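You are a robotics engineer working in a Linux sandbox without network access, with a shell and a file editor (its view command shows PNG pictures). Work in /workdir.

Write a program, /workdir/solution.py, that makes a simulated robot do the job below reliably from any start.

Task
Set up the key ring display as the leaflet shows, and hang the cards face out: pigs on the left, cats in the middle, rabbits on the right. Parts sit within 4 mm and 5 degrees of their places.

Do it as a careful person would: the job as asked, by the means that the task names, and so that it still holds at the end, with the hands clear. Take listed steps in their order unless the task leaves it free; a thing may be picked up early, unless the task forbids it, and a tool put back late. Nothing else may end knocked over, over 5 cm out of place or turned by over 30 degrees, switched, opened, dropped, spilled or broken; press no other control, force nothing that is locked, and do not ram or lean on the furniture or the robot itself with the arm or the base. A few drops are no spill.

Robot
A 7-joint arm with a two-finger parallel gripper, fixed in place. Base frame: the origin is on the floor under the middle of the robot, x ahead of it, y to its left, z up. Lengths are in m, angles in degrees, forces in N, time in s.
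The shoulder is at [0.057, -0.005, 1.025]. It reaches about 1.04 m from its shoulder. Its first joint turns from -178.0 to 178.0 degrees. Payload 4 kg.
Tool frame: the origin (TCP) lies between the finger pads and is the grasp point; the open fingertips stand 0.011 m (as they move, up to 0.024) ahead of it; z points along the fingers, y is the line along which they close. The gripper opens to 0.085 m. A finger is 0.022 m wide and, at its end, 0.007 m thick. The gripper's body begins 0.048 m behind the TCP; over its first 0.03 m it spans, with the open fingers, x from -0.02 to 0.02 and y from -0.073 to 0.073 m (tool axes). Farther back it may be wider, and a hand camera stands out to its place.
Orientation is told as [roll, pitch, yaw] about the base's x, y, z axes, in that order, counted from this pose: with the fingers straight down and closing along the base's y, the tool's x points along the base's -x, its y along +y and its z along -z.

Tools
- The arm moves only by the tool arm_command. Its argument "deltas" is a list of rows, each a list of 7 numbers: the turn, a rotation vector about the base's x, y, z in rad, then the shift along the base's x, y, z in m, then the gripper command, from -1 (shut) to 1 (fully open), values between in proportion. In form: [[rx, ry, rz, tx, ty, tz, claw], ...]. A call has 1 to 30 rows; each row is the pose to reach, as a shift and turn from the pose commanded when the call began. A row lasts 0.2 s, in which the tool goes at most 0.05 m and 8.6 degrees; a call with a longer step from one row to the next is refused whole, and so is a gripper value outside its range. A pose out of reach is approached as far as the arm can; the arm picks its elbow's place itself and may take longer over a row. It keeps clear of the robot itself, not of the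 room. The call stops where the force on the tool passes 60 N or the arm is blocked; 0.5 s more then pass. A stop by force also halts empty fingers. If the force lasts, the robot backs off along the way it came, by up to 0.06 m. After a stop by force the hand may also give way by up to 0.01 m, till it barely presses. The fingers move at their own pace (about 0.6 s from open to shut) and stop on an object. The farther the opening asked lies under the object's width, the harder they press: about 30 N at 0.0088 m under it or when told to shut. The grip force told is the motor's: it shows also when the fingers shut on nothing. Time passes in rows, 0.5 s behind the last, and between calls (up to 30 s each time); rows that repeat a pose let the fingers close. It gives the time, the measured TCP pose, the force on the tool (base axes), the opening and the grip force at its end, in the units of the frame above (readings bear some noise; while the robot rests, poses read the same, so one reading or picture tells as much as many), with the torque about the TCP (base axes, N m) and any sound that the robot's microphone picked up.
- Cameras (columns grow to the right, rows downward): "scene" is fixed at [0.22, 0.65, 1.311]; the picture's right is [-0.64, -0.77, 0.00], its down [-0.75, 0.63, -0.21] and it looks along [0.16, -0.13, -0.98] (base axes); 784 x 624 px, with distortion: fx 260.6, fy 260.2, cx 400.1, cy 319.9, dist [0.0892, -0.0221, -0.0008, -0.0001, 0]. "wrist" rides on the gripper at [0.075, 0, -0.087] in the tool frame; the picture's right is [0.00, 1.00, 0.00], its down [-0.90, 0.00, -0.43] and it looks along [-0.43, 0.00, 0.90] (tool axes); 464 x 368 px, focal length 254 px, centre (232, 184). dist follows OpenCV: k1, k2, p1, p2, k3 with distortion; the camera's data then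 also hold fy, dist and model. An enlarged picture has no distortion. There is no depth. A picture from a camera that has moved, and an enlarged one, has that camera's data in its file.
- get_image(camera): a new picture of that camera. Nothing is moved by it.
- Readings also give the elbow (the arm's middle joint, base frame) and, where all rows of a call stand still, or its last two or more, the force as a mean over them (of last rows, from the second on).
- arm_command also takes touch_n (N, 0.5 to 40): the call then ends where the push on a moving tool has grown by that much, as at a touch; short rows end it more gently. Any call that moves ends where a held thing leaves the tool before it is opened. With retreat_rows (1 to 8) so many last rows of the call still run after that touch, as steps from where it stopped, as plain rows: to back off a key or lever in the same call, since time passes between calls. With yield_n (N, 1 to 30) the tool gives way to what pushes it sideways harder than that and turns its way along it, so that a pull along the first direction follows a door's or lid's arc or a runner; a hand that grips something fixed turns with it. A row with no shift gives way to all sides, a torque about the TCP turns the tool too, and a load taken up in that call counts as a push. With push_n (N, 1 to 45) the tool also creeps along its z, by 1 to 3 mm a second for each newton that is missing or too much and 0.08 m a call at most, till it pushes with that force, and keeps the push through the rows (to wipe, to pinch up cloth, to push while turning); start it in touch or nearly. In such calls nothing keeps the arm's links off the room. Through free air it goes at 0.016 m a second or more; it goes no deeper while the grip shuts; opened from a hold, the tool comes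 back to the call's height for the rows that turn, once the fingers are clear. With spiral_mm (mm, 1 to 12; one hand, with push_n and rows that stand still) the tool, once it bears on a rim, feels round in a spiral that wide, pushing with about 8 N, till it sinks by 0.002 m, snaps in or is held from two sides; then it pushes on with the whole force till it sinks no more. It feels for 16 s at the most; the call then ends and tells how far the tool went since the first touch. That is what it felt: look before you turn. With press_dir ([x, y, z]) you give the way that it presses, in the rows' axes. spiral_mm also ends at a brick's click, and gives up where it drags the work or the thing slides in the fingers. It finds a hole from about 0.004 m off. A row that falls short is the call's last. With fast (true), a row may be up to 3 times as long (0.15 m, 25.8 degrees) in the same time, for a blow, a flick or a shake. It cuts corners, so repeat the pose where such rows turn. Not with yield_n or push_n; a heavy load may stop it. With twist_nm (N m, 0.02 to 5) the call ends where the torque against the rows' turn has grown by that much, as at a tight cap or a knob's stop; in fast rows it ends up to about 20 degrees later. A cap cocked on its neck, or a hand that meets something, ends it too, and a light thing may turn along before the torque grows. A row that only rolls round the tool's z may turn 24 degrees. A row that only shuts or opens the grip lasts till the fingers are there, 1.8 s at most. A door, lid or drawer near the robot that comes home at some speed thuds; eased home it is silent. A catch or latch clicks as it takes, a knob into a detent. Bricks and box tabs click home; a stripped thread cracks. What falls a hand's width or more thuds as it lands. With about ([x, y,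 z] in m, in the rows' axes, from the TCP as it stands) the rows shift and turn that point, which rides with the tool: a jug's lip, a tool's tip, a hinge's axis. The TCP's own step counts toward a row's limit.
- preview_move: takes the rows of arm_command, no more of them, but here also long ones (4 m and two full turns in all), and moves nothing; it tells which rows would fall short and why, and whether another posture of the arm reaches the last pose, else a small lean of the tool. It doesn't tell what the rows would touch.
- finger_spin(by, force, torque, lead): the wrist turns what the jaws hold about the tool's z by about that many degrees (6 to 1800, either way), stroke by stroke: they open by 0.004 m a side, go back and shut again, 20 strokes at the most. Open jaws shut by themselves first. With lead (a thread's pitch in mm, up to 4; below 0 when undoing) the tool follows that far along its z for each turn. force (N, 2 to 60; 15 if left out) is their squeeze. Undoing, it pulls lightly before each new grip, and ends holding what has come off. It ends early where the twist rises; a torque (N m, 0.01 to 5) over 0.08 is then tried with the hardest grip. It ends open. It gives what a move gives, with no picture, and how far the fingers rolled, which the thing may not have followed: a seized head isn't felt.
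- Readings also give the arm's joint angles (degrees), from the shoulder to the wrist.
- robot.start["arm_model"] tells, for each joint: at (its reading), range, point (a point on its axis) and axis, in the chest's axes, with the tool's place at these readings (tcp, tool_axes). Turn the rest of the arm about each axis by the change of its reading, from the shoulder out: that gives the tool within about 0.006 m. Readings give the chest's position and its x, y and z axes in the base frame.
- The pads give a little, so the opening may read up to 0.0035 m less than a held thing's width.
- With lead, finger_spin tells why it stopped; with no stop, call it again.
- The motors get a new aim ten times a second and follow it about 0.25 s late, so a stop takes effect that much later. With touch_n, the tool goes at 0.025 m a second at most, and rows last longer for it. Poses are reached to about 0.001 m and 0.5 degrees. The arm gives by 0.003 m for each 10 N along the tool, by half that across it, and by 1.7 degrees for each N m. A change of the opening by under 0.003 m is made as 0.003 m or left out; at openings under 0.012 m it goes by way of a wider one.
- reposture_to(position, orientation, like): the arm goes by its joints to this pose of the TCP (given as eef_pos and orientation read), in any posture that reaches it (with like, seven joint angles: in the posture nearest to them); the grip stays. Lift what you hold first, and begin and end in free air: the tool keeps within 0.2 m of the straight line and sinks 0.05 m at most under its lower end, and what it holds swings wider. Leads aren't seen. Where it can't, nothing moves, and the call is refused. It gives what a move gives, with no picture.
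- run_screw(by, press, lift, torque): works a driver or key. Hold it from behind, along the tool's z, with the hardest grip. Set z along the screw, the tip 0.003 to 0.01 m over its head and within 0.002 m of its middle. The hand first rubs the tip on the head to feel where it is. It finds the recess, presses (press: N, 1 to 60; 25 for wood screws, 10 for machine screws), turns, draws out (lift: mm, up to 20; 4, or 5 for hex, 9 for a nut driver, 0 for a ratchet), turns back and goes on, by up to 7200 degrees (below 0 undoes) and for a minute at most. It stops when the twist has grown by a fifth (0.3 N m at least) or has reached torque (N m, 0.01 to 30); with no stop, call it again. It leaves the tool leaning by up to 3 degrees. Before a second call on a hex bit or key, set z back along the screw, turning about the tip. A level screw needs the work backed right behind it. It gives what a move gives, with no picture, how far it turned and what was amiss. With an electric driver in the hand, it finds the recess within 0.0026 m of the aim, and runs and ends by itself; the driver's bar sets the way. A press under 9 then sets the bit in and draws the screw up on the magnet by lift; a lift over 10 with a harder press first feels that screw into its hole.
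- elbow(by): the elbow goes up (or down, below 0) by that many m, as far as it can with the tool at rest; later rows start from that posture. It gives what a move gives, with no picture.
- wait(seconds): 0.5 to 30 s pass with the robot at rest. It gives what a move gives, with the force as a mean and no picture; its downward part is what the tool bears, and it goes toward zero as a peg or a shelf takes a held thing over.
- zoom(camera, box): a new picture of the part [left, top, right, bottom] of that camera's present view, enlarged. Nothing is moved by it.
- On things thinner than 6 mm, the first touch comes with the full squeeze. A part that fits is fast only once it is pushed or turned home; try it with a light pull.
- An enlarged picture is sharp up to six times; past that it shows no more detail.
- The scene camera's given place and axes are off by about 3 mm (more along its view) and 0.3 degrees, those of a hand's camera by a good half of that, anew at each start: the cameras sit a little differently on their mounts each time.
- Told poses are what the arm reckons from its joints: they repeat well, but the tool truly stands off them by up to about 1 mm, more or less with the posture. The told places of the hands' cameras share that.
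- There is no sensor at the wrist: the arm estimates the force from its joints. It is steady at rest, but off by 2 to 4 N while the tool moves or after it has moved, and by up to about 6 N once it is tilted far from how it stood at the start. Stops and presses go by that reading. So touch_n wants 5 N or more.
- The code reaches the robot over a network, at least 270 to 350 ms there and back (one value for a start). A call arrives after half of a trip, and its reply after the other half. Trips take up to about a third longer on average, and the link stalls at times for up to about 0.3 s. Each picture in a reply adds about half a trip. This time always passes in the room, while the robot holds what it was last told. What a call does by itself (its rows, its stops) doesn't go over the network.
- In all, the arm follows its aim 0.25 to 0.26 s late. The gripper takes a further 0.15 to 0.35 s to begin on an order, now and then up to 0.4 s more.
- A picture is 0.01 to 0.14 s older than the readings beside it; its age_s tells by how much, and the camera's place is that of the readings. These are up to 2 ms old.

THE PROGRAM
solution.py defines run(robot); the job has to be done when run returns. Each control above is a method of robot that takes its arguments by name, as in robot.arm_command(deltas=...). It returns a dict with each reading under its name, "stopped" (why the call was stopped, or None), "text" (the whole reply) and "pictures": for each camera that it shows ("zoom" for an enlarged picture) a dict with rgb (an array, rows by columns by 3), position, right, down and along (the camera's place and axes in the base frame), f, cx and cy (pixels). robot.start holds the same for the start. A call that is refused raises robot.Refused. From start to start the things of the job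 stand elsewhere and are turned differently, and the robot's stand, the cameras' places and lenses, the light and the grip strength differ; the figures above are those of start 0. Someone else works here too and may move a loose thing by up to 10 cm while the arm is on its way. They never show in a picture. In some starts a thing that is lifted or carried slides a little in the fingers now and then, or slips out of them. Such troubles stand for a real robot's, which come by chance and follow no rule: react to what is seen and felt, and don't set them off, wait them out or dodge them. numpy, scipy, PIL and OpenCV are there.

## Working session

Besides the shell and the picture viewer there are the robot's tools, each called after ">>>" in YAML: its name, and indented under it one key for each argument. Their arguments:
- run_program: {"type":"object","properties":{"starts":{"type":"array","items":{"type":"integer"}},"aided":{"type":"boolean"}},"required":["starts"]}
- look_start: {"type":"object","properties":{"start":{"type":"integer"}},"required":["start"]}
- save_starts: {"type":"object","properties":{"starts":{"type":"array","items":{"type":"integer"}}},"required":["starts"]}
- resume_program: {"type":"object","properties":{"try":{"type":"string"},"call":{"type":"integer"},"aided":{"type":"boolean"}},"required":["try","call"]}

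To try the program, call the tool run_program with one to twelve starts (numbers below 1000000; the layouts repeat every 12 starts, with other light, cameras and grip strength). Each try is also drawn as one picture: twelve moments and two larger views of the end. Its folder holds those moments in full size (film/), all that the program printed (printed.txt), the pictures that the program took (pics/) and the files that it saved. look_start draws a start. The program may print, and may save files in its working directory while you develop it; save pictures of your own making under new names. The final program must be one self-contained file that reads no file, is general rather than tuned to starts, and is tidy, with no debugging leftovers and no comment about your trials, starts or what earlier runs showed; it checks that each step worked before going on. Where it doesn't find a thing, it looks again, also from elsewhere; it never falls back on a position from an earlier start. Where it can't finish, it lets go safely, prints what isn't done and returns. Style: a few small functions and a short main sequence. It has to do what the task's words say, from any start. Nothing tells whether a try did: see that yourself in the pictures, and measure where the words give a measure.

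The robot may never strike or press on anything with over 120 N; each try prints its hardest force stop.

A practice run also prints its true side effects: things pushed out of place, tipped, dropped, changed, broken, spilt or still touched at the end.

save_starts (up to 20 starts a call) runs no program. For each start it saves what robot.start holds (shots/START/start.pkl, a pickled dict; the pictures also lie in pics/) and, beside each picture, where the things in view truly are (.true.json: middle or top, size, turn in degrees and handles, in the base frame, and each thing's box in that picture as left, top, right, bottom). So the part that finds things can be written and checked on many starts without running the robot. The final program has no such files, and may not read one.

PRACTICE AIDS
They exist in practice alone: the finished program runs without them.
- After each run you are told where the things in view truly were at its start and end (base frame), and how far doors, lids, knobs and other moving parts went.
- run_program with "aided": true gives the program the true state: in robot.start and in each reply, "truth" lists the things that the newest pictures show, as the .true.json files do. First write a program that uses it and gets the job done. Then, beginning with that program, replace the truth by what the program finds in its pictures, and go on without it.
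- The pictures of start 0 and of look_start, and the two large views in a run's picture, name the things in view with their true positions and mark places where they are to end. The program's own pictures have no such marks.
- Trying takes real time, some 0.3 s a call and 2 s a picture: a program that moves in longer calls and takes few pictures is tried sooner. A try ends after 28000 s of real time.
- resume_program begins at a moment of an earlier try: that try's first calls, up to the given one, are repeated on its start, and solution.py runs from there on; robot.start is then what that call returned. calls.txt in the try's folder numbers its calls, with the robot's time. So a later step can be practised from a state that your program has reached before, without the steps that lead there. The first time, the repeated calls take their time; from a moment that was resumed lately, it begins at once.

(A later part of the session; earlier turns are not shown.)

```bash
cd /workdir && cat src/g_bench.py
```

```text
# ---------------------------------------------------------------- finding things on the bench

WORK_AREA = box(1120, (-215, 380), 2000)
FLUSH, LEANING = 0.7, 12
PEG_RIMS = MM * np.array([[((0, y, 19 * s), (0, y, 32 * s)) for y in (-2, 0, 2)] for s in (-1, 1)]
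                         + [[((0, 2 * s, z), (0, 7 * s, z)) for z in (-17, 0, 17)] for s in (-1, 1)])


def lowest(shape, poses):
    """The height of the lowest corner at each pose."""
    return apply(poses[..., None, :, :] @ shape.boxes, CORNERS)[..., 2].min((-1, -2))


def within(region, points):
    return (np.abs(apply(inv(region), points)) < 1).all(-1)


def all_boxes(things, part="boxes"):
    return np.concatenate([NO_BOXES] + [getattr(thing, part) for thing in things])


def best_few(poses, scores, count):
    """The best poses that differ from each other."""
    poses, kept = poses[np.argsort(-scores)], []
    while len(poses) and len(kept) < count:
        kept.append(poses[0])
        distance, angle = apart(poses, poses[0])
        poses = poses[(distance > 0.015) | (angle > 25)]
    return np.array(kept)


def patches(view, colour, least, join, wanted, count=800):
    """Rays through the patches of a colour, most of them near a patch's middle; gaps of join pixels are closed."""
    mask = cv2.morphologyEx(np.uint8(view.map(colour, 2) > least), cv2.MORPH_CLOSE, np.ones((join, join)))
    _, labels, stats, middles = cv2.connectedComponentsWithStats(mask)
    rows, columns = np.nonzero(labels)
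    pixels, labels = np.stack([columns, rows], 1), labels[rows, columns]
    chance = wanted(view.rays(pixels)) / np.sqrt(stats[labels, cv2.CC_STAT_AREA])
    if not chance.any():
        return np.zeros((0, 3))
    drawn = rng.choice(len(pixels), count, p=chance / chance.sum())
    middles = middles[labels[drawn]]
    return view.rays(middles + (pixels[drawn] - middles) * rng.uniform(0, 1, (count, 1)) ** 2)


def tilts(kind):
    """The degrees of tilt with which a kind of thing is looked for, in turn."""
    return [LEANING] * 2 if kind in CARDS else [FLUSH, FLUSH if kind in (LEAFLET, PLINTH, *PACKING) else LEANING]


def account_for(thing, views):
    """Take what a thing hides in these views as out of sight, and its colour as explained; on a holder or the plinth,
    that colour may still be a part's that lies there."""
    for view in views:
        view.screen(thing.screens, afresh=False)
        for colour in {thing.kind.colour, "white"} if thing.kind in CARDS else {thing.kind.colour}:
            view.spend(colour, thing.boxes, 0.08 if thing.kind in (PLINTH, *PACKING) else -0.2)


def standing_out(poses, views):
    """For pegs at these poses: how much darker they are than what lies past their ends and sides, at the least.
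    The shadow at the foot of a block looks like a peg in all but this."""
    total, count = np.zeros((2, len(poses), len(PEG_RIMS)))
    for view in views:
        _, index, seen = view.project(poses @ turn(Z, heading(origin(inv(poses) @ view.camera))), PEG_RIMS.reshape(-1, 3))
        light, seen = view.features[2].take(index).reshape(-1, 4, 3, 2), seen.reshape(-1, 4, 3, 2).all(3)
        total += (np.minimum(light[..., 1] - light[..., 0], 0.5) * seen).sum(2)
        count += seen.sum(2)
    return (total / (count + 0.5)).min(1)


class Bench:
    """What is known of the bench: the frame of the kit's board, the things on and around it, the part that each
    finished step has placed, and the tool poses at which something has failed."""

    def __init__(self, frame):
        self.frame, self.things, self.placed, self.failures = frame, [], {}, []

    def all(self, kind):
        return [thing for thing in self.things if thing.kind is kind]

    def one(self, kind):
        if not self.all(kind):
            raise Trouble(f"the {kind.shape.name} is not to be seen")
        return self.all(kind)[0]

    def boxes(self, *without, part="boxes"):
        return all_boxes([thing for thing in self.things if thing not in without], part)

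    def loose(self, kinds):
        return [thing for thing in self.things if thing.kind in kinds and thing not in self.placed.values()]

    def ground(self):
        return self.frame @ [BOARD, TABLE]

    def obstacles(self, *without):
        return np.concatenate([self.ground(), self.frame @ WALLS, self.boxes(*without)])

    def reframe(self):
        """Set the frame of the board by its holders, if they stand as packed."""
        seen, packed = origin(np.array([self.one(kind).pose for kind in PACKING])), origin(np.array(list(PACKING.values())))
        twist = turn(Z, heading(seen[1:].mean(0) - seen[0]) - heading(packed[1:].mean(0) - packed[0]))
        frame = shift(seen.mean(0)) @ twist @ shift(-packed.mean(0))
        if norm(apply(frame, packed) - seen, axis=1).max() < 6 * MM:
            self.frame = frame

    def display(self):
        """The broad parts of the display so far, and all of them as one thing."""
        broad = {step: part for step, part in self.placed.items() if step.kind in (PLINTH, POST, PANEL, HEADER)}
        shape = joined(*[(step.kind.shape, step.pose) for step in broad])
        return broad.values(), Thing(Kind(shape, "red wood", 1, [EYE], least=(0.45, 0, 0)), level(self.one(PLINTH).pose))

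    def stand(self, T):
        """Take the display to stand at this pose, with all its parts in their places."""
        for step, part in self.placed.items():
            part.pose = T @ step.rest

    def homes(self, kind):
        """The poses in which a kind of part is packed."""
        if kind in LAID_OUT:
            return self.frame @ np.reshape(LAID_OUT[kind], (-1, 4, 4))
        holder, poses, _ = SLOTS[kind]
        return self.one(holder).pose @ poses @ (at(y=-3.3) @ turn(X, 6) if kind in CARDS else EYE)

    def floor(self):
        """The boxes that things can lie on."""
        return np.concatenate([self.ground(), all_boxes([thing for thing in self.things if thing.kind in (PLINTH, *PACKING)])])

    def holds(self, points):
        """Which points are on the part of the bench where things may lie."""
        behind = [within(thing.pose @ box(440, (0, 400), 1000), points) for thing in self.all(LEAFLET)]
        return within(self.frame @ WORK_AREA, points) & ~np.any(behind, 0)

    def floor_points(self):
        """A grid of points just over all on which things may lie."""
        eye = origin(self.frame) + 20 * Z
        ways = origin(self.frame @ products(at(x=np.arange(-550, 551, 22)), at(y=np.arange(-180, 331, 22)))) - eye
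        points = eye + ways * entering(eye, ways, self.floor())[:, None] + 5 * MM * Z
        return points[self.holds(points)]

    def bears(self, thing):
        """Whether a thing rests on something, and is not sunk into the bench."""
        over, beside = (clearance(thing.boxes[None], boxes)[0] for boxes in (self.ground(), self.boxes(thing)))
        return over > -6.5 * MM and min(over, beside) < 6.5 * MM

    def credit(self, thing, views):
        """By how much the views, each by itself, bear a thing out better than they must. One that cuts into others
        needs more."""
        cuts = clearance(thing.boxes[None], self.boxes(thing))[0] < -6 * MM
        shares = [best_fit(thing.kind, thing.pose, [view], leeway(1, 1, 1, 1), searching=False)[1][0] for view in views]
        return np.mean(shares) - (0.75 if cuts else 0.58) - (not self.bears(thing))

    def guesses(self, kind, view, tilt):
        """Poses in which a thing would lie, give or take some degrees of tilt, where the view shows its colour."""
        def reach(rays, height):
            return view.eye + rays * ((height - view.eye[2]) / rays[:, 2])[:, None]

        rays = np.concatenate([patches(view, kind.colour, *rule, lambda rays: self.holds(reach(rays, self.frame[2, 3])))
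                               for rule in ((0.1, 7), (0.05, 55))])
        tilts = turn(X, rng.standard_t(3, len(rays)) * tilt) @ turn(Y, rng.standard_t(3, len(rays)) * tilt / 2)
        poses = turn(Z, rng.uniform(0, 360, len(rays))) @ tilts @ rng.choice(kind.lies, len(rays))
        heights = view.eye[2] + rays[:, 2] * np.minimum(entering(view.eye, rays, self.floor()), 2)
        lifts = -lowest(kind.shape, poses)
        tops = lifts * (kind in (POST, PANEL))
        poses[:, :3, 3] = reach(rays, heights + lifts + tops) - tops[:, None] * Z
        return poses

    def search(self, kind, views, tilt=FLUSH, hints=NO_BOXES):
        """Look all over the views for one more thing of a kind."""
        poses = self.homes(kind) if kind is LEAFLET else np.concatenate([self.guesses(kind, view, tilt) for view in views])
        if not len(poses):
            return None

        def bonus(poses):
            return 3 * len(views) * standing_out(poses, views) if kind is PEG else 0

        poses = np.concatenate([hints, best_few(poses, match(kind.shape, poses, views, 4 * MM) + bonus(poses), 10)])
        poses, scores = climb(kind.shape, poses, views, leeway(tilt, 10, 10, 4 + tilt / 4))
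        poses = best_few(poses, scores + bonus(poses), max(8 // len(kind.alike), 1) if tilt > FLUSH else 1)
        found = fit(kind, products(poses, kind.alike), views, leeway(tilt / 2, 3, 3, 2))
        return None if found is None or kind is PEG and standing_out(found[None], views)[0] < 0.08 else settled(kind, found)

    def missing(self):
        return [kind for kind in KINDS if len(self.all(kind)) < kind.count]

    def add(self, thing, views):
        self.things.append(thing)
        account_for(thing, views)

    def seek(self, views, kinds=KINDS):
        """Add the missing things that the views show, flush on what bears them or else leaning. Gives those things."""
        count = len(self.things)
        for kind in kinds:
            for tilt in tilts(kind) * kind.count:
                if kind in self.missing() and (found := self.search(kind, views, tilt)) is not None:
                    self.add(Thing(kind, found, kind in MARKS), views)
        return self.things[count:]

    def find(self, kind, starts, views, spread):
        """Add a thing of this kind at each of the starts where the views show one."""
        for start in starts[np.argsort(-match(kind.shape, starts, views, 2 * MM))]:
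            if len(self.all(kind)) < kind.count and agreement(kind, start, views)[1] > 0.5 * kind.least[1]:
                found = fit(kind, [start] * 2, views, spread)
                if found is not None:
                    self.add(Thing(kind, settled(kind, found), kind is HEADER), views)
```

```bash
cd /workdir && grep -n "dark wood" src/* && sed -n 1,90p src/f_vision.py && cat tmp/s5.py && cat tmp/t.py
```

```text
src/e_kit.py:84:    return Shape("peg", 4).turned(profile, "dark wood").bare(box(9, 9, (24, 26))).solid(box(7.6, 7.6, 50), screen=False).screened(box(5, 5, 48))
src/e_kit.py:114:PEG = Kind(peg(), "dark wood", 6, [FRONT], same=products(HALF_TURNS[:2], SPINS), least=(0.5, 0.15, 0.01))
src/f_vision.py:11:    "dark wood": [(-48, 5), (0.08, 2), (-5, -0.1), (0.17, 9)]}
# ---------------------------------------------------------------- seeing

# Ranges of hue (degrees), saturation and lightness, on log scales in which the bench top is the reference; of how much
# darker a thin thing is than what lies beside it; and of the hue without the red that shade adds to it.
ANY = (-999, 999)
COLOURS = {
    "pink": [(-18, 45), (0.17, 2), ANY], "yellow": [(-110, -68), (0.42, 3), (-1.2, 2)],
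    "blue": [(115, 170), (0.17, 2), ANY], "green": [(-185, -135), (0.15, 2), ANY],
    "white": [ANY, (-1, 0.15), (-0.25, 2)], "grey": [ANY, (-1, 0.24), (-1.2, 2)], "dark": [ANY, ANY, (-5, -0.45)],
    "red wood": [(-99, -25), (0.17, 0.7), ANY, ANY, (-52, 0)], "pale wood": [(-100, -56), (0.1, 0.45), (0.24, 2)],
    "dark wood": [(-48, 5), (0.08, 2), (-5, -0.1), (0.17, 9)]}
SOFTNESS = (3, 0.04, 0.1, 0.1, 3)
PLAIN_WOODS = ("red wood", "pale wood")
WHITE_FROM_BENCH = np.array([-0.19, 0.28, 0], np.float32)


def tones(rgb):
    """Red and blue against green, and lightness, on log scales."""
    logs = np.log(cv2.GaussianBlur(np.float32(rgb), (0, 0), 0.8) + 6)
    return cv2.transform(logs, np.float32([[1, -1, 0], [0, -1, 1], [0.5, 0.5, 0]]))


class View:
    """A picture without distortion, its camera, what is known to stand in it, and maps of its edges and colours."""

    def __init__(self, rgb, camera, f, centre, white, hand=NO_BOXES):
        self.rgb, self.camera, self.f, self.centre = cv2.GaussianBlur(np.float32(rgb), (0, 0), 0.7), camera, f, centre
        self.eye, self.size = origin(camera), np.array(rgb.shape[1::-1])
        red, blue, light = cv2.split(tones(rgb) - white)
        darker = cv2.morphologyEx(light, cv2.MORPH_BLACKHAT, np.ones((int(0.04 * f) * 2 + 1,) * 2))
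        hue = np.degrees(np.arctan2(blue, red))
        self.features, self.maps = (hue, np.hypot(red, blue), light, darker, hue + 10 * np.clip(light, -0.35, 0.2)), {}
        self.depth = np.pad(np.full(self.size[::-1] - 8, np.inf, np.float32), 4)
        self.screen(hand, afresh=False)
        self.past_hand = self.depth.copy()

    def pixels(self, points):
        local = (points - self.eye) @ self.camera[:3, :3]
        return local[..., :2] / np.maximum(local[..., 2:], 0.02) * self.f + self.centre

    def rays(self, pixels):
        return np.append((pixels - self.centre) / self.f, np.ones((len(pixels), 1)), 1) @ self.camera[:3, :3].T

    def screen(self, boxes, afresh=True):
        """Take what lies behind these boxes as out of sight."""
        if afresh:
            self.depth = self.past_hand.copy()
        for body, corners in zip(boxes, self.pixels(apply(boxes, CORNERS))):
            (left, top), (right, bottom) = np.clip([corners.min(0), corners.max(0) + 1], 0, self.size).astype(int)
            part = self.depth[top:bottom, left:right]
            rays = self.rays(np.mgrid[top:bottom, left:right][::-1].reshape(2, -1).T)
            np.minimum(part, entering(self.eye, rays, body[None]).reshape(part.shape) + 2 * MM, part)

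    def spend(self, colour, boxes, left=-0.2):
        """Take this colour within the outlines of these boxes as accounted for, but for what is left."""
        spent = np.zeros(self.depth.shape, np.uint8)
        for corners in self.pixels(apply(boxes, CORNERS)):
            cv2.fillConvexPoly(spent, cv2.convexHull(np.int32(corners.round())), 1)
        np.minimum(self.map(colour), left, out=self.map(colour), where=cv2.dilate(spent, np.ones((5, 5))) > 0)
        self.maps = {key: found for key, found in self.maps.items() if key[0] != colour or not key[1]}

    def edge_map(self):
        """Edge strength from 0 to 1, as a complex number at twice the angle across the edge."""
        light = cv2.blur(self.rgb.mean(2), (7, 7))[..., None] + 40
        gx, gy = (cv2.Sobel(self.rgb, -1, *order, scale=0.125) / light for order in ((1, 0), (0, 1)))
        doubled = ((gx + 1j * gy) ** 2).sum(2)
        return doubled / (np.abs(doubled) + 0.05 ** 2)

    def colour_map(self, colour):
        """From 1, where the colour is, down to -0.6."""
        inside = [np.minimum(feature - low, high - feature) / soft
                  for feature, (low, high), soft in zip(self.features, COLOURS[colour], SOFTNESS)]
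        return np.clip(np.min(inside, 0), -0.6, 1)

    def map(self, name, blur=0):
        if (name, blur) not in self.maps and blur:
            sharp = self.map(name)
            planes = sharp.view(np.float32).reshape(*sharp.shape, -1)
            self.maps[name, blur] = cv2.GaussianBlur(planes, (0, 0), blur).view(sharp.dtype).reshape(sharp.shape)
        elif (name, blur) not in self.maps:
            self.maps[name, blur] = self.edge_map() if name == "edges" else self.colour_map(name)
        return self.maps[name, blur]

    def project(self, poses, points):
        """For the same points at many poses: pixels as complex numbers, their indices, and which are in sight."""
        cameras = np.float32((inv(self.camera) @ poses)[:, :3].transpose(1, 0, 2).reshape(-1, 4))
        x, y, z = (cameras @ np.float32(np.append(points, np.ones((len(points), 1)), 1).T)).reshape(3, len(poses), -1)
        scale = np.float32(self.f) / np.maximum(z, 0.02)
        u, v = x * scale + np.float32(self.centre[0]), y * scale + np.float32(self.centre[1])
        column, row = (np.clip(w + 0.5, 0, int(size) - 1).astype(np.intp) for w, size in zip((u, v), self.size))
exec(open('/workdir/dev/lib.py').read())
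import os
for s in sys.argv[2:]:
    run=f'{sys.argv[1]}_start{s}'; c=min(int(f[:-4]) for f in os.listdir(f'/workdir/runs/{run}/state'))
    h=state(run,c); B=h.bench; V=wides(run,h,0,c)[:3]; old=B.things; B.things=[]; B.placed={}
    h.eyes.gather=lambda V: B.seek(V)
    t0=time.time(); LOGS.clear(); h.eyes.take_stock(V); t1=time.time()-t0
    off=[min(norm(origin(t.pose)-origin(u.pose)) for u in old if u.kind is t.kind)/MM if any(u.kind is t.kind for u in old) else -1 for t in B.things]
    print(s,len(old),len(B.things),'%.0fs'%t1,[(t.kind.shape.name,round(o)) for t,o in zip(B.things,off) if abs(o)>3 or o<0],'peg',np.array([l[1][:2] for l in LOGS if l[0]=='peg']).min(0))
    PEG.count=7; POST.count=3; print('   phantoms',[(t.kind.shape.name,bf(B,t.pose)) for t in B.seek(V,[PEG,POST])]); PEG.count=6; POST.count=2
exec(open('/workdir/dev/lib.py').read())
for run,st,a,b in (('066_start26',789,668,790),('066_start26',874,790,874),('066_start32',296,249,296),('066_start32',347,296,347)):
  h=state(run,st); B=h.bench; known=list(B.things)
  for n in range(2):
    V=wides(run,h,a,b)[:3]; B.things=[]
    for t in known: B.add(t,V)
    LOGS.clear(); new=B.seek(V); print(run,[bf(B,t.pose) for t in new],[l[1][:2] for l in LOGS])
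```

```bash
cd /workdir && sed -n 90,302p src/f_vision.py
```

```text
        column, row = (np.clip(w + 0.5, 0, int(size) - 1).astype(np.intp) for w, size in zip((u, v), self.size))
        index = row * self.size[0] + column
        return u + 1j * v, index, (z > 0) & (z < self.depth.take(index))

    def sees(self, shape, T, points):
        """Which of these points of a shape at T are in sight."""
        return self.project(T[None], points)[2][0] & ~hidden(self.eye, apply(T, points), T @ shape.screens)


def showing(shape, eyes):
    """Which edges face each of these eyes, which are given in the shape's own axes."""
    left, right = (eyes @ shape.edges[:, k].T > (shape.edges[:, 0] * shape.edges[:, k]).sum(1) for k in (2, 3))
    return np.where(shape.rounded, left != right, left | right)


def telling(shape, poses):
    """Which spots show their colour at each pose: plain wood looks like the bench, except where it faces up."""
    return (poses[:, 2, :3] @ unit(shape.spots[:, 1]).T > 0.6) | ~np.isin(shape.colours, PLAIN_WOODS)


def match(shape, poses, views, vague):
    """How well colours and edges of the shape agree with the views at each pose, for poses vague by so many m."""
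    score = np.zeros(len(poses))
    area, radius = norm(shape.spots[:, 1], axis=1).sum(), norm(shape.edges[:, 0], axis=1).max()
    outline = norm(shape.edges[:, 1], axis=1) @ np.where(shape.rounded, 0.12, 1)
    for view in views:
        local = apply(inv(view.camera), origin(poses))
        bounds = np.stack([-view.centre, view.size - view.centre]) / view.f * local[:, None, 2:]
        near = (np.abs(local[:, :2] - bounds.mean(1)) < np.ptp(bounds, axis=1) / 2 + 1.3 * radius).all(1)
        if not near.any():
            continue
        T = poses[near]
        eyes = ((view.eye - origin(T))[:, None] @ T[:, :3, :3])[:, 0]
        distance = norm(eyes, axis=1)
        blur = 2 ** int(np.clip(np.round(np.log2(vague * view.f / np.median(distance))), 0, 4))
        _, index, seen = view.project(T, shape.spots[:, 0])
        seen = (seen & telling(shape, T)) * np.maximum(eyes @ shape.spots[:, 1].T - np.prod(shape.spots, 1).sum(1), 0)
        for colour in sorted(set(shape.colours)):
            these = shape.colours == colour
            found = (view.map(colour.lstrip("-"), blur // 2).take(index[:, these]) * seen[:, these]).sum(1)
            score[near] += found / distance / area * (-3 if colour[0] == "-" else 3)
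        shown = showing(shape, eyes)
        rows = np.flatnonzero(shown.any(0))
        middles, index, seen = view.project(T, shape.edges[rows, 0])
        along = view.project(T, shape.edges[rows, 0] + shape.edges[rows, 1] / 10)[0] - middles
        found = -(view.map("edges", blur).take(index) * along.conj() ** 2).real / (np.abs(along) + 1e-6)
        score[near] += (found * (seen & shown[:, rows])).sum(1) * distance / view.f * 25 * blur ** 0.6 / outline
    return score


def climb(shape, starts, views, spread, axes=np.eye(3), rounds=8, crowd=56):
    """From each start, the best matching pose within about spread (a step), by the cross-entropy method."""
    best, root = np.zeros((len(starts), 1, 6)), np.tile(np.eye(6), (len(starts), 1, 1))
    middle = best
    for vague in np.geomspace(max(spread[3:].max() / 2, 0.7 * MM), 0.5 * MM, rounds):
        steps = np.concatenate([best, middle + rng.normal(size=(len(starts), crowd, 6)) @ root], 1)
        poses = nudged(starts[:, None], steps * spread, axes)
        score = match(shape, poses.reshape(-1, 4, 4), views, vague).reshape(len(starts), -1) - 0.004 * (steps ** 2).sum(2)
        elite = np.take_along_axis(steps, np.argsort(-score)[:, :crowd // 7, None], 1)
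        away, best, middle = elite - middle, elite[:, :1], elite.mean(1, keepdims=True)
        scatter = 0.75 * np.swapaxes(away, 1, 2) @ away / away.shape[1] + 0.2 * np.swapaxes(root, 1, 2) @ root
        root = np.swapaxes(np.linalg.cholesky(scatter), 1, 2)
    return nudged(starts, best[:, 0] * spread, axes), score.max(1)


def edge_misses(shape, T, view, reach):
    """For the edges in sight: middles, directions across them in the picture, how far off the picture's nearest
    edge within reach (m) is, in pixels and in reaches, how strong that edge is, and their lengths in pixels."""
    shown = showing(shape, apply(inv(T), view.eye[None]))[0] & view.sees(shape, T, shape.edges[:, 0])
    middles, extents = apply(T, shape.edges[shown, 0]), shape.edges[shown, 1] @ T[:3, :3].T
    pixels = view.pixels(middles)
    along = (view.pixels(middles + extents / 10) - pixels) * 10
    across, reach = unit(along[:, ::-1] * [1, -1]), max(reach * view.f / norm(view.eye - origin(T)), 1.2)
    if not shown.any():
        return middles, across, *np.zeros((4, 0))
    offsets = np.arange(-np.ceil(1.5 * reach) - 1, np.ceil(1.5 * reach) + 1.1, 0.5)
    grid = np.float32(pixels[:, None] + across[:, None] * offsets[:, None])
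    profile = sum(cv2.remap(view.rgb, grid + np.float32(k * unit(along)[:, None]), None, cv2.INTER_LINEAR,
                            borderMode=cv2.BORDER_REPLICATE) for k in (-1.5, 0, 1.5)) / 3
    slope = norm(profile[:, 2:] - profile[:, :-2], axis=2)
    strength = 1 - 1 / (1 + (slope / (profile[:, 1:-1].mean(2) + 40) / 0.03) ** 2)
    before, here, after = slope[:, :-2], slope[:, 1:-1], slope[:, 2:]
    peaks = (here >= before) * (here > after) * strength[:, 1:-1]
    pick = np.arange(len(peaks)), (peaks * here ** 0.5 * np.exp(-(offsets[2:-2] / reach) ** 2)).argmax(1)
    fine = 0.25 * (after - before)[pick] / np.maximum((2 * here - before - after)[pick], 1e-6)
    off = offsets[2:-2][pick[1]] + np.clip(fine, -0.5, 0.5)
    return middles, across, off, off / reach, peaks[pick], norm(along, axis=1)


def refine(shape, T, prior, views, spread, axes=np.eye(3)):
    """T moved onto the edges in the views, and held near prior as far as spread says. Each 10 mm of edge is
    trusted to half a pixel and 0.12 mm."""
    for reach in np.array([1.5, 1, 0.7, 0.5, 0.4, 0.4]) * MM:
        from_prior = (step_between(prior, T).reshape(2, 3) @ axes).ravel()
        rows, misses = [np.diag(1 / spread)], [-from_prior / spread]
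        for view in views:
            middles, across, off, share, strength, length = edge_misses(shape, T, view, reach)
            moved = apply(nudged(T, np.eye(6) * 1e-5, axes) @ inv(T), middles)
            slopes = ((view.pixels(moved) - view.pixels(middles)) * across).sum(2).T / 1e-5
            per_mm = view.f * MM / norm(middles - view.eye, axis=1)
            weight = np.sqrt(strength * length / per_mm / 10 / (1 + (share / 0.4) ** 2)) / np.hypot(0.5, 0.12 * per_mm)
            rows.append(slopes * weight[:, None])
            misses.append(off * weight)
        T = nudged(T, np.linalg.lstsq(np.concatenate(rows), np.concatenate(misses), rcond=None)[0], axes)
    return T


def agreement(kind, T, views):
    """The shares of the edges and of the colour in sight that the views bear out, and how much is in sight."""
    shape, edges, colours = kind.shape, np.array([0, 1e-6]), np.array([0, 1e-10])
    middles, areas = np.swapaxes(shape.spots[(shape.colours == kind.colour) & telling(shape, T[None])[0]], 0, 1)
    for view in views:
        _, _, _, share, strength, length = edge_misses(shape, T, view, 0.6 * MM)
        edges += length @ (strength * np.exp(-share ** 2)), length.sum()
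        seen = np.maximum((unit(apply(inv(T), view.eye[None]) - middles) * areas).sum(1), 0) * view.sees(shape, T, middles)
        colours += seen @ (view.map(kind.colour).take(view.project(T[None], middles)[1][0]) > 0), seen.sum()
    return np.array([edges[0] / edges[1], colours[0] / colours[1], colours[1] / (norm(areas, axis=1).sum() + 1e-8)])


def darkness(view, poses, outline, outward):
    """For each pose: how much darker the view is just within an outline (in mm) than just outside it."""
    inside, outside = (view.features[2].take(view.project(poses, (outline + s * outward) * MM)[1]) for s in (-0.7, 0.7))
    return np.minimum(outside - inside, 0.6).mean(1)


def leeway(tilt, yaw, across, up):
    """A spread: degrees about the level axes and the upright one, mm along them."""
    return np.concatenate([np.radians([tilt, tilt, yaw]), np.array([across, across, up]) * MM])


def slack(kind, mm):
    """The spread within which no corner of a thing on the bench moves by much more than so many mm."""
    angle = np.degrees(mm * MM / norm(kind.shape.edges[:, 0], axis=1).max())
    return leeway(angle, 1.5 * angle, mm, mm / 2)


def best_fit(kind, starts, views, spread, axes=np.eye(3), searching=True):
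    """The pose near one of the starts that matches the views best, and how far they bear it out."""
    starts = np.reshape(starts, (-1, 4, 4))
    found, score = climb(kind.shape, starts, views, spread, axes) if searching else (starts, np.zeros(len(starts)))
    found = np.array([refine(kind.shape, found[k], starts[k], views, spread, axes) for k in np.argsort(-score)[:4]])
    best = found[match(kind.shape, found, views, 0.5 * MM).argmax()]
    shares = agreement(kind, best, views)
    FITLOG(kind, starts[0], best, views, shares, (shares > kind.least).all(), axes)
    return best, shares


def slid(kind, T, views):
    """T, or a pose along the length of a long thing that matches clearly better: its long edges fit there as well."""
    sizes = norm(kind.shape.boxes[0, :3, :3], axis=0)
    if sizes.max() < 0.1:
        return T
    slides = np.arange(-50, 51) * 2 * MM
    poses = T @ shift(slides[:, None] * np.eye(3)[sizes.argmax()])
    scores = match(kind.shape, poses, views, MM)
    return T if scores.max() < 1.03 * scores[np.abs(slides) < 5 * MM].max() else poses[scores.argmax()]


def fit(kind, starts, views, spread):
    """The best fit, or None if the views don't show such a thing there."""
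    best, shares = best_fit(kind, starts, views, spread)
    if (better := slid(kind, best, views) if kind.lies else best) is not best:
        best, shares = best_fit(kind, better, views, spread)
    return best if (shares > kind.least).all() else None


def track(thing, kind, views, spreads, axes=np.eye(3), enough=0.78):
    """Set a thing's pose by these views: on the nearest edges, or within the first spread, unless a wider one
    matches clearly better. Gives how far its farthest corner has moved."""
    before, fits = thing.corners, []
    for count, spread in zip((1, 4, 5, 8), (spreads[0], *spreads)):
        starts = nudged(thing.pose, rng.normal(size=(count, 6)) * (spread - spreads[0]) * 0.7, axes)
        found, (edges, colour, _) = best_fit(kind, starts, views, spread, axes, count > 1)
        if edges > min(kind.least[0], 0.42) and colour > kind.least[1] - 0.38:
            fits.append((edges - min(0.4 * (1 - edges), 0.12) * (spread is not spreads[0]), found))
        if fits and max(fits, key=itemgetter(0))[0] > (enough if count > 1 else max(enough, 0.8)):
            break
    if not fits:
        raise Trouble(f"the {kind.shape.name} is not where it was thought to be")
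    thing.pose = max(fits, key=itemgetter(0))[1]
    return norm(thing.corners - before, axis=1).max()


def settled(kind, T):
    """T, set exactly upright or flat where that moves no part of a thing of this kind by much."""
    axes = T[:3, 2:3].T if len(kind.same) > 1 else T[:3, :3].T
    up = max(np.concatenate([axes, -axes]), key=lambda axis: axis[2])
    flat = nudged(T, np.append(np.cross(up, Z), np.zeros(3)))
    moved = norm(Thing(kind, flat).corners - Thing(kind, T).corners, axis=1).max()
    return T if kind in CARDS or moved > 3.5 * MM else flat


def in_sight(thing, views):
    """The thing's kind without what is hidden of it, so that no fit gains by drawing it out of its place."""
    shape = copy.copy(thing.kind.shape)
    edges, spots = (np.any([view.sees(shape, thing.pose, rows[:, 0]) for view in views], 0)
                    for rows in (shape.edges, shape.spots))
    lengths = norm(shape.edges[:, 1], axis=1)
    if lengths @ edges < min(0.2, 0.12 * lengths.sum()):
        raise Hidden(f"the {shape.name} is hidden")
    shape.edges, shape.rounded = shape.edges[edges], shape.rounded[edges]
    if spots.any():
        shape.spots, shape.colours = shape.spots[spots], shape.colours[spots]
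    return replace(thing.kind, shape=shape)


def refit(thing, views, mm):
    """Track a thing that stands or lies within about so many mm of where it was."""
    wide, thing.pose = slack(thing.kind, mm), settled(thing.kind, thing.pose)
    steady = thing.kind not in CARDS and np.abs(thing.pose[2, :3]).max() > 0.9999
    close = np.minimum(wide, leeway(0.3, 90, 99, 0.7) if steady else leeway(3, 90, 99, 99))
    return track(thing, in_sight(thing, views), views, [close, *(np.minimum(k * wide, leeway(6, 90, 99, 99)) for k in (2, 4))])
```

```bash
cd /workdir && cat src/j_look.py
```

```text
# ---------------------------------------------------------------- looking

UNKNOWN = np.array([box(1000, 500, (0, 110)), box(1300, (200, 450), (0, 280))])
DISPLAY_FRONT = products(at(x=np.arange(-120, 121, 60)), at(z=np.arange(0, 241, 60)), at(y=-50))
PEG_TIP = np.array([((2.4, y, 25), Z) for y in (-1.5, -0.5, 0.5, 1.5)]
                   + [((0, 3.94 * s, z), s * Y) for s in (-1, 1) for z in (13, 17, 21)])


def surface_of(thing, most=60):
    """Some points on a thing, and the normals times areas that go with them."""
    spots = thing.kind.shape.spots
    spots = spots[rng.permutation(len(spots))[:most]]
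    return apply(thing.pose, spots[:, 0]), spots[:, 1] @ thing.pose[:3, :3].T


def lettering(header, view):
    """How much the view looks like the text "little charms", upright on the front of a header at this pose."""
    x, z = np.meshgrid(np.arange(-80, 80.1, 1), np.arange(-20, 20.1, 1))
    points = np.stack([x, np.full(x.shape, -7.5), z], -1).reshape(-1, 3) * MM
    seen = view.sees(HEADER.shape, header, points).reshape(x.shape)
    letters, ascenders, gap = np.abs(z) < 6, np.abs(z - 10.5) < 2, (np.abs(z) < 6) & (np.abs(x + 16) < 4)
    if seen[letters].mean() < 0.4 or unit(origin(header) - view.eye) @ header[:3, 1] < 0.25:
        return 0
    light = view.features[2].take(view.project(header[None], points)[1][0]).reshape(x.shape)
    ink = seen & (light > np.percentile(light[seen], 35) + 0.25)

    def inked(zone):
        return ink[zone].sum() / max(seen[zone].sum(), 1)

    upright = 2 * (inked(ascenders) - inked(ascenders[::-1, ::-1])) - inked(gap) + inked(gap[::-1, ::-1])
    return inked(letters) + upright - 3 * max(inked(z > 15), inked(z < -15)) - 0.05


def legibility(kind, T, view):
    """How clearly the view shows the marks of a part at this pose: 0 where they would be out of sight."""
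    if kind is HEADER:
        return lettering(T, view)
    *_, share, strength, length = edge_misses(MARKS[kind][1], T, view, 0.6 * MM)
    return length @ (strength * np.exp(-share ** 2) - 0.3) / (length.sum() + 30)


class Lookout:
    """Keeps what is known of the bench up to date, with the hand's camera."""

    def __init__(self, arm):
        self.arm, self.camera, self.bench, self.surveys = arm, HandCamera(arm), Bench(AHEAD), 0

    def obstacles(self):
        return self.bench.obstacles(self.arm.held)

    def close_up(self, thing, points=None):
        return self.camera.close_up(thing.corners if points is None else points, self.bench.boxes(thing, part="screens"))

    def best_views(self, tools, points, areas, least_room):
        """Those of these tool poses from which a surface shows, the best first."""
        arm, screens = self.arm, self.bench.boxes(self.arm.held, part="screens")
        worth = -0.1 * efforts(tools[:, None], self.obstacles())[1].min(1) - np.array([0.3, 0.001]) @ apart(tools, arm.tool)
        room = clearance(tools[:, None] @ arm.boxes(), np.concatenate([self.obstacles(), STAND]))
        possible = np.isfinite(worth) & (room >= least_room)
        sight = np.array([self.camera.sight(tool, points, areas, np.concatenate([screens, tool @ arm.screens()]))
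                          for tool in tools[possible]])
        order = np.argsort(-worth[possible] - sight / sight.max(initial=0.01))
        return tools[possible][order[sight[order] > 0.03]]

    def visit(self, points, areas, unlike=(), count=400):
        """Go to where a surface shows well, from another side than in any views given. Gives whether there is such a place."""
        ways = unit(unit(rng.normal(size=(count, 3)) * [1, 1, 0]) - Z * np.tan(rng.uniform(0.5, 1.5, (count, 1))))
        distances = np.maximum(1.3 * np.ptp(points, axis=0).max(), 0.17) + rng.uniform(0, 0.12, (count, 1))
        tools = self.camera.aimed(points.mean(0), ways, distances, rng.normal(size=(count, 3)))
        for view in unlike:
            tools = tools[unit(origin(tools @ self.camera.lens) - points.mean(0)) @ unit(view.eye - points.mean(0)) < 0.85]
        return any(self.arm.reach(tool, self.obstacles()) for tool in self.best_views(tools, points, areas, 0.03)[:5])

    def examine(self, thing):
        """Look for a thing anew in close views from two sides, however it may lie. Where it isn't there after all,
        it is struck off. Gives whether it is kept."""
        bench, kind, views = self.bench, thing.kind, []
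        for _ in range(2):
            if self.visit(*surface_of(thing), views):
                views.append(self.close_up(thing, np.concatenate(thing.corners + CORNERS[:, None] * 0.015)))
        if not views:
            return True
        bench.things.remove(thing)
        for other in bench.things:
            account_for(other, views)
        found = [Thing(kind, T) for tilt in tilts(kind) if (T := bench.search(kind, views, tilt, thing.pose[None])) is not None]
        credits = [bench.credit(other, views) for other in found]
        if max(credits, default=0) > 0:
            thing.pose, thing.doubtful = found[np.argmax(credits)].pose, kind in MARKS
            bench.things.append(thing)
        return thing in bench.things

    def gather(self, views):
        """Add the missing things that the views show and a close look bears out."""
        for _ in range(3):
            if all([self.examine(thing) for thing in self.bench.seek(views) if thing.kind in GRIPS]):
                break

    def sight(self, thing, views, mm):
        """Add a close view of a thing from here to the views, and set its pose by them. Gives how far it has moved,
        or inf where it had to be looked for anew."""
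        views.append(self.close_up(thing))
        with suppress(Trouble):
            moved = refit(thing, views, mm)
            if agreement(thing.kind, thing.pose, views[-1:])[0] > 0.45 and self.bench.bears(thing):
                return moved
        views.clear()
        if not self.examine(thing):
            raise Trouble(f"the {thing.kind.shape.name} has been moved")
        return np.inf

    def inspect(self, thing, mm):
        """Look closely at a thing from where it shows well."""
        self.visit(*surface_of(thing))
        self.sight(thing, [], mm)

    def read(self, thing):
        """Look at the two sides of a part that may bear its marks till they show, to tell which way round it is."""
        kind, views, (points, areas) = thing.kind, [], surface_of(thing, 999)
        normal = thing.pose[:3, :3] @ MARKS[kind][0]
        for side in sorted((normal, -normal), key=lambda side: side @ (origin(thing.pose) - SHOULDER)):
            on_side = unit(areas) @ side > 0.9
            if thing.doubtful and self.visit(points[on_side], areas[on_side]) and self.sight(thing, views, 3) < np.inf:
                scores = np.array([[legibility(kind, T, view) for view in views] for T in thing.pose @ kind.alike])
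                best = scores.sum(1).argmax()
                thing.pose, thing.doubtful = thing.pose @ kind.alike[best], scores[best, -1] < 0.3

    def check_store(self, thing):
        """Take a round thing that stands in its holder to be where the holder is seen to have it: being large, the
        holder shows better how far off it is. Gives whether the thing is such a one."""
        place = place_of(self.bench, thing)
        if place.base is not PEG_BLOCK:
            return False
        refit(self.bench.one(PEG_BLOCK), [self.close_up(self.bench.one(PEG_BLOCK))], 3)
        thing.pose = located(self.bench, place.drawn).turned_like(thing.pose)
        return True

    def check_hold(self):
        """See how the held thing sits in the fingers. Gives how far that has changed."""
        arm, thing = self.arm, self.arm.held
        close = HANDLING[thing.kind].doubt * np.repeat([np.radians(1), MM], 3)
        spreads = [close, np.append(close[:3] * [1, 5, 1], [4 * MM, close[4], 4 * MM]), np.array([0.05, 0.17, 0.05, 0.01, MM, 0.01])]
        sight = origin(thing.pose) - origin(arm.tool @ self.camera.lens)
        axes = facing(sight, np.cross(arm.tool[:3, 1], sight))[:3, :3]
        moved = track(thing, thing.kind, [self.close_up(thing)], spreads, axes, 0.85 if thing.kind in CARDS else 0.78)
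        arm.take(thing)
        return moved

    def peek(self, holder, point, out, count=200):
        """Shift the hand till it has a good view of a mouth from another side, and take that view."""
        across = facing(out, X + 0.3 * Y + 0.1 * Z, origin(holder.pose @ shift(point)))
        ring = origin(across @ SPINS[::2] @ at(x=13, z=1))
        steps = np.clip(rng.normal(size=(count, 6)), -1.3, 1.3) * rng.uniform(0.3, 1, (count, 1)) * np.repeat([0.22, 0.05], 3)
        ways = nudged(self.arm.tool, steps[:, None] * np.linspace([0], [1], 11))
        room = clearance((ways[:, 1:, None] @ self.arm.boxes()).reshape(count, -1, 4, 4), self.obstacles(), 9 * MM)
        rays = unit(origin(ways[:, [0, -1]] @ self.camera.lens) - origin(across))
        parallax = norm(rays[:, 0] - rays[:, 1], axis=1) * (room > 8 * MM)
        tools = ways[parallax > min(0.2, 0.4 * parallax.max()), -1]
        for tool in self.best_views(tools, ring, np.tile(out, (len(ring), 1)), 8 * MM) if len(tools) else []:
            if np.abs(reaching(tool, self.arm.joints) - self.arm.joints).max() < 25:
                self.arm.line(tool)
                break
        return self.close_up(holder, apply(across, CORNERS * [0.04, 0.04, 0]))

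    def follow(self, point, mm=2.5):
        """See from here where the display stands. Where it tips, it is taken to have shifted as it has at the point."""
        parts, whole = self.bench.display()
        local = inv(whole.pose) @ shift(point)
        views = [self.camera.close_up(whole.corners, self.bench.boxes(*parts, part="screens"))]
        with suppress(Hidden):
            track(whole, in_sight(whole, views), views, [slack(whole.kind, mm) * k for k in (1, 2, 4)], enough=0.6)
            self.bench.stand(shift(origin(whole.pose @ local) - origin(level(whole.pose) @ local)) @ level(whole.pose))

    def follow_place(self, place):
        """Move a place in the display along with the display."""
        if place.drawn in STEPS:
            self.follow(origin(place.pose))
            place.pose = located(self.bench, place.drawn).pose

    def check_mouths(self, place):
        """Look at the mouths of a place from two sides, and move the place to where they are."""
        start = self.arm.tool
        self.follow_place(place)
        for holder, point in place.mouths:
            views = [self.close_up(holder), self.peek(holder, point, place.out)]
            self.arm.go(start)
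            with suppress(Trouble if holder.kind is POST else Hidden):
                refit(holder, views, 1.3)
            place.pose = located(self.bench, place.drawn).pose

    def gauge(self, peg, place):
        """Find a peg in the display by its dark tip. Gives how far it is out of its hole, or None if the tip is hidden."""
        peg.pose = place.rest
        view = self.close_up(peg)
        tip, outward = np.swapaxes(PEG_TIP @ facing(Z, -origin(inv(peg.pose) @ view.camera))[:3, :3].T, 0, 1)
        if not view.project(place.pose @ sagging(np.array([0, 3.0])), (tip + 1.5 * outward) * MM)[2].all():
            return None
        out, aside = np.reshape(np.meshgrid(np.arange(-0.6, 7, 0.2), np.arange(-6, 6.1, 0.5)), (2, -1))
        poses = place.pose @ sagging(out, aside)
        scores = darkness(view, poses, tip, outward)
        FITLOG(PEG, peg.pose, poses[scores.argmax()], [view], np.array([scores.max(), out[scores.argmax()]]), True, peg.pose[:3, :3])
        if scores.max() < 0.15:
            raise Trouble("a peg is not in its hole")
        peg.pose = poses[scores.argmax()]
        return out[scores.argmax()] * MM

    def looseness(self, steps):
        """How far the pegs of these steps are out of their holes, as far as three places show them."""
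        outs = dict.fromkeys(steps)
        for _ in range(3):
            unseen = [step for step in steps if outs[step] is None]
            if unseen:
                tips = np.array([located(self.bench, step).rest @ at(z=25) for step in unseen])
                self.visit(origin(tips), unit(tips[:, :3, 1] + tips[:, :3, 2]))
                self.follow(origin(tips).mean(0))
                outs.update({step: self.gauge(self.bench.placed[step], located(self.bench, step)) for step in unseen})
        return {step: out or 0 for step, out in outs.items()}

    def check_seat(self, thing, place):
        """See that a thing which has been let go at a place has stayed there."""
        thing.pose = landing(thing.kind, place.pose)
        if not place.mouths:
            self.inspect(thing, 6)
            return
        self.follow_place(place)
        thing.pose = place.rest
        if thing.kind is PEG and place.drawn in STEPS:
            self.gauge(thing, place)
            return
        refit(thing, [self.close_up(thing)], 2)
        if not place.has(thing):
            raise Trouble(f"the {thing.kind.shape.name} does not sit right")

    def overlook(self, middle):
        """Go to where the bench shows round so many mm right of its middle, each time a little differently.
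        Gives whether there is a way."""
        spread = np.linspace(0.5 * min(self.surveys, 1), 1.5, 40)
        a, b, up, yaw, tilt = rng.normal(size=(5, 40)) * np.array([[40], [50], [15], [25], [8]]) * spread
        eyes = self.bench.frame @ at(middle + a, b - 110, 480 + up) @ turn(Z, 90 + yaw) @ turn(Y, tilt - 30) @ turn(X, 180)
        tools, obstacles = eyes @ shift(-origin(self.camera.lens)), np.concatenate([self.obstacles(), self.bench.frame @ UNKNOWN])
        return any(self.arm.reach(tool, obstacles) for tool in tools[efforts(tools[:, None])[1].min(1) < 2][:8])

    def find_board(self):
        """Find the kit's board with the scene camera, or else with the hand's."""
        frame = board_frame(self.arm.robot.get_image(camera="scene")["pictures"]["scene"])
        for middle in (0, 150, -150):
            if frame is None and self.overlook(middle):
                frame = board_frame(self.camera.wide_picture())
        if frame is None:
            raise Trouble("the kit is not to be seen")
        self.bench.frame = level(frame)

    def survey(self):
        """Take pictures of the whole bench, and of the display from its front."""
        arm, bench = self.arm, self.bench
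        if not arm.held:
            arm.fingers(OPEN)
        pictures = [self.camera.wide_picture() for middle in (380, 80, -250) if self.overlook(middle)]
        if not pictures:
            raise Trouble("the arm found no way to look at the bench")
        if self.camera.white is None:
            self.camera.calibrate(white_of([picture["rgb"] for picture in pictures]))
        if len(bench.placed) > 3:
            front = bench.placed[STEPS[0]].pose @ DISPLAY_FRONT
            if self.visit(origin(front), -front[:, :3, 1]):
                pictures.append(self.camera.wide_picture())
        self.surveys += 1
        return [self.camera.view(picture, arm.screens()) for picture in pictures]

    def confirm(self, thing, views):
        """Whether a known thing is still where it was, as far as the views can tell."""
        for view in views:
            view.screen(self.bench.boxes(thing, self.arm.held, part="screens"))
        trial = replace(thing)
        try:
            return (agreement(thing.kind, thing.pose, views)[2] < 0.02
                    or refit(trial, views, 2) < 5 * MM and slid(thing.kind, trial.pose, views) is trial.pose)
        except Trouble as trouble:
            return isinstance(trouble, Hidden)

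    def still_there(self, step):
        """Whether a close look shows the part of a step in the display."""
        part = self.bench.placed[step]
        for _ in range(2):
            try:
                self.visit(*surface_of(part))
                self.check_seat(part, located(self.bench, step))
                return True
            except Trouble:
                part.pose = located(self.bench, step).rest
        return False

    def check_display(self, views):
        """Find the display again, and strike off the parts that have left it: any that holds no later one, and
        that the views don't bear out."""
        bench, (parts, whole) = self.bench, self.bench.display()
        for view in views:
            view.screen(bench.boxes(*parts, self.arm.held, part="screens"))
        starts = [whole.pose] * 2
        if agreement(whole.kind, whole.pose, views)[0] < 0.5:
            starts += [T for T in [bench.search(PLINTH, views) for _ in range(3)] if T is not None]
        found = fit(whole.kind, starts, views, slack(whole.kind, 4))
        bench.stand(level(whole.pose if found is None else found))
        for step in reversed(STEPS[1:]):
            if step in bench.placed and not any(earlier is step for later in bench.placed for earlier, _ in later.mouths):
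                part = bench.placed[step]
                for view in views:
                    view.screen(bench.boxes(part, self.arm.held, part="screens"))
                edges, colour, share = agreement(part.kind, part.pose, views)
                if not (min(edges, colour) > 0.6 and share > 0.05 or self.still_there(step)):
                    bench.things.remove(bench.placed.pop(step))

    def verify(self, things):
        """Strike off those of these things that a close look does not bear out."""
        for thing in things:
            with suppress(Trouble):
                self.inspect(thing, 3)

    def recall(self, views):
        """Go through the known things that the views don't bear out. A part gets a close look; what parts may cover
        stays where it was, unless it shows clearly elsewhere."""
        bench = self.bench
        for thing in bench.loose(KINDS):
            if thing is self.arm.held or self.confirm(thing, views):
                continue
            if thing.kind in GRIPS:
                self.verify([thing])
            elif (found := bench.search(thing.kind, views, FLUSH, thing.pose[None])) is not None:
                if agreement(thing.kind, found, views)[0] > agreement(thing.kind, thing.pose, views)[0] + 0.15:
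                    thing.pose = found

    def take_stock(self, views):
        """Keep the things that are still there, and find the others: first where they belong, then anywhere."""
        bench = self.bench
        self.recall(views)
        known, bench.things = bench.things, []
        for view in views:
            view.screen(NO_BOXES)
        for thing in known:
            bench.add(thing, views * (thing is not self.arm.held))
        for spread, kind in itertools.product((leeway(0.1, 1, 4, 2), leeway(0.1, 3, 10, 6)), PACKING):
            bench.find(kind, bench.homes(kind), views, spread)
        bench.seek(views, PACKING)
        bench.reframe()
        self.arm.brink = bench.frame @ at(y=-110)
        for kind in (HEADER, PANEL, POST, PEG, *CARDS, FINIAL):
            bench.find(kind, bench.homes(kind), views, leeway(2 if kind in CARDS else 1, 1, 2, 1))
        for kind in bench.missing():
            if bench.placed and kind in GRIPS:
                bench.find(kind, np.array([place.rest for place in places_for(bench, kind, STEPS)]), views, slack(kind, 3))
        self.verify([thing for thing in bench.loose(GRIPS) if known and thing not in known])
        self.gather(views)

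    def rummage(self, views):
        """Look for what is missing in the patches of the bench that the views show worst, the largest first."""
        bench, points = self.bench, self.bench.floor_points()
        unseen = 1 / (1 + sum(view.project(EYE[None], points)[2][0] for view in views)) ** 3
        near = norm(points[:, None] - points, axis=2) < 0.12
        for _ in range(4):
            patch = near[(near @ unseen).argmax()]
            if bench.missing() and self.visit(points[patch], unseen[patch, None] * Z):
                view = self.camera.view(self.camera.wide_picture(), self.arm.screens())
                for thing in bench.things:
                    account_for(thing, [view])
                self.gather([view])
            unseen[patch] *= 0.01

    def look_over(self):
        """Find all things on the bench, from more places if need be, and see which steps are done."""
        bench = self.bench
        if not bench.things:
            self.find_board()
        views = self.survey()
        if len(bench.placed) == 1:
            bench.placed.clear()
        if bench.placed:
            self.check_display(views)
        self.take_stock(views)
        bench.placed[STEPS[0]] = bench.one(PLINTH)
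        if bench.missing() and bench.one(LEAFLET):
            self.rummage(views)
        for step in STEPS[1:]:
            for thing in bench.all(step.kind):
                if thing not in (self.arm.held, *bench.placed.values()) and located(bench, step).has(thing):
                    bench.placed.setdefault(step, thing)
        bench.stand(level(bench.one(PLINTH).pose))
```

```bash
cd /workdir && sed -n 76,143p src/e_kit.py; cat dev/sub.py
```

```text
    egg = [(10.6 * np.sin(a), -14.2 * np.cos(a)) for a in np.radians(np.arange(20, 181, 16))]
    shape = Shape("finial", 3).turned([(0, -21), (4, -21), (4, -13)], "").bare(box(50, 50, 50))
    shape.turned(egg, "white", rounded=True).screened(box(12, 12, 16))
    return shape.solid(box(19, 19, (-13, 14)), box(7.6, 7.6, (-21, -13)), screen=False)


def peg():
    profile = [(0, -25), (2.7, -25), (3.94, -23), (3.94, 23), (2.7, 25), (0, 25)]
    return Shape("peg", 4).turned(profile, "dark wood").bare(box(9, 9, (24, 26))).solid(box(7.6, 7.6, 50), screen=False).screened(box(5, 5, 48))


def card(colour):
    shape = Shape(colour + " card", 4).block(box(46, 2.3, 76), colour).solid(box(20, (-13, -1), (-22, -2)))
    shape.mark(at(0, -1.15, -4.5) @ FRONT, 41, 41, "grey").bare(box(26, 9, (-25, 2)))
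    for side in (FRONT, inv(FRONT)):
        shape.mark(at(z=26.3) @ side @ at(z=1.15), 12, 12, "-" + colour, round=True, weight=3)
    return shape


def holder(name, size, places, opening, round=False):
    """A block of the kit, with its origin under its middle and slots or holes in its top."""
    shape = Shape(name, 11).block(box(*size[:2], (0, size[2])), "pale wood")
    for x, y in places:
        shape.mark(at(x, y, size[2]), *opening, round=round)
    return Kind(shape, "pale wood", 1, [EYE], least=(0.4, 0.05, 0.05))


def leaflet():
    sheet = Shape("leaflet", 20).block(box(420, (0, 3), (0, 297)), "white")
    return joined((sheet, turn(X, -30))).solid(box(420, (60, 150), (0, 90)), screen=False)


FLAT = [turn(X, 90), turn(X, -90)]
PLINTH = Kind(plinth(), "red wood", 1, [EYE], HALF_TURNS[::3], least=(0.55, 0.3, 0.01))
POST = Kind(post(), "red wood", 2, [turn(Y, -90), EYE], products(HALF_TURNS[:2], SPINS[::6]), least=(0.55, 0.15, 0.01))
PANEL = Kind(panel(), "pale wood", 2, [EYE, turn(Y, 90), *FLAT], HALF_TURNS, least=(0.45, 0.1, 0.01))
HEADER = Kind(header(), "green", 1, [EYE, turn(Y, 90), *FLAT], HALF_TURNS, least=(0.35, 0.5, 0.01))
FINIAL = Kind(finial(), "white", 2, [EYE, turn(X, 84)], same=SPINS)
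PEG = Kind(peg(), "dark wood", 6, [FRONT], same=products(HALF_TURNS[:2], SPINS), least=(0.5, 0.15, 0.01))
CARDS = [Kind(card(colour), colour, 2, FLAT * 2 + list(turn(X, np.array([30.0, 60, 120, -30, -60, -120]))), HALF_TURNS)
         for colour in ("pink", "yellow", "blue")]

RACK_SLOTS = [(0, y) for y in (-55, 0, 55)]
CARD_SLOTS = list(itertools.product((-80, 0, 80), (-35, 35)))
PEG_HOLES = list(itertools.product((-82.5, -27.5, 27.5, 82.5), (-27.5, 27.5)))
RACK = holder("rack", (230, 150, 20), RACK_SLOTS, (209, 18))
CARD_BLOCK = holder("card block", (230, 110, 18), CARD_SLOTS, (48, 3.4))
PEG_BLOCK = holder("peg block", (210, 100, 20), PEG_HOLES, (9, 9), round=True)
LEAFLET = Kind(leaflet(), "white", 1, [EYE], least=(0.4, 0.35, 0.01))

# The side of a part whose marks tell which way round it is, and their outlines.
MARKS = {POST: (Z, post_top()), PANEL: (-Y, with_holes(Shape("panel", 10))), HEADER: (-Y, None)}
KINDS = [RACK, CARD_BLOCK, PEG_BLOCK, LEAFLET, PLINTH, HEADER, *CARDS, FINIAL, PANEL, POST, PEG]

# How the kit is packed on its board, and where in each holder the parts stand.
PACKING = {RACK: at(-295.6, 73.5), CARD_BLOCK: at(295, 75.7), PEG_BLOCK: at(290.3, -89)}
AHEAD = at(290, 490, 750) @ turn(Z, -45)    # about where the bench is, seen from the robot
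WALLS = np.array([box((-900, -540), 2000, (0, 1500)), box(2000, (330, 700), (0, 1500)), box((680, 900), 2000, (0, 1500))])
BOARD, TABLE = box(880, 330, (-9, 0)), box(1400, (-230, 700), (-300, -9))
IN_RACK = products(at(*np.transpose(RACK_SLOTS), 6), HALF_TURNS[::3])
ON_END = products(at(*np.transpose(RACK_SLOTS), 6), at(x=55, z=103) @ turn(Y, 90), HALF_TURNS)
SLOTS = {PANEL: (RACK, np.concatenate([IN_RACK @ at(z=42), ON_END]), 14), HEADER: (RACK, IN_RACK @ at(z=26), 14),
         PEG: (PEG_BLOCK, at(*np.transpose(PEG_HOLES), 31), 14), FINIAL: (PEG_BLOCK, at(*np.transpose(PEG_HOLES), 32.8), 8.2),
         **{kind: (CARD_BLOCK, products(at(*np.transpose(CARD_SLOTS), 43), HALF_TURNS[::3]), 13) for kind in CARDS}}
LAID_OUT = {**PACKING, POST: at(-290, np.array([-62, -127]), 15) @ turn(Y, -90),
            LEAFLET: products(at(x=np.arange(-400, 401, 20)), at(y=np.arange(190, 331, 14), z=-9), turn(Z, np.arange(-15.0, 16, 5)))}


def sub(f,a,b,n=1):
    f='/workdir/'+f if '/' in f else __import__('glob').glob(f'/workdir/src/{f[0]}_*.py')[0]
    s=open(f).read(); assert a in s,(f,a); open(f,'w').write(s.replace(a,b,n))
def cut(f,a,b,new):
    f='/workdir/'+f if '/' in f else __import__('glob').glob(f'/workdir/src/{f[0]}_*.py')[0]
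    s=open(f).read(); i=s.index(a); j=s.index(b,i) if b else len(s); open(f,'w').write(s[:i]+new+s[j:])
```

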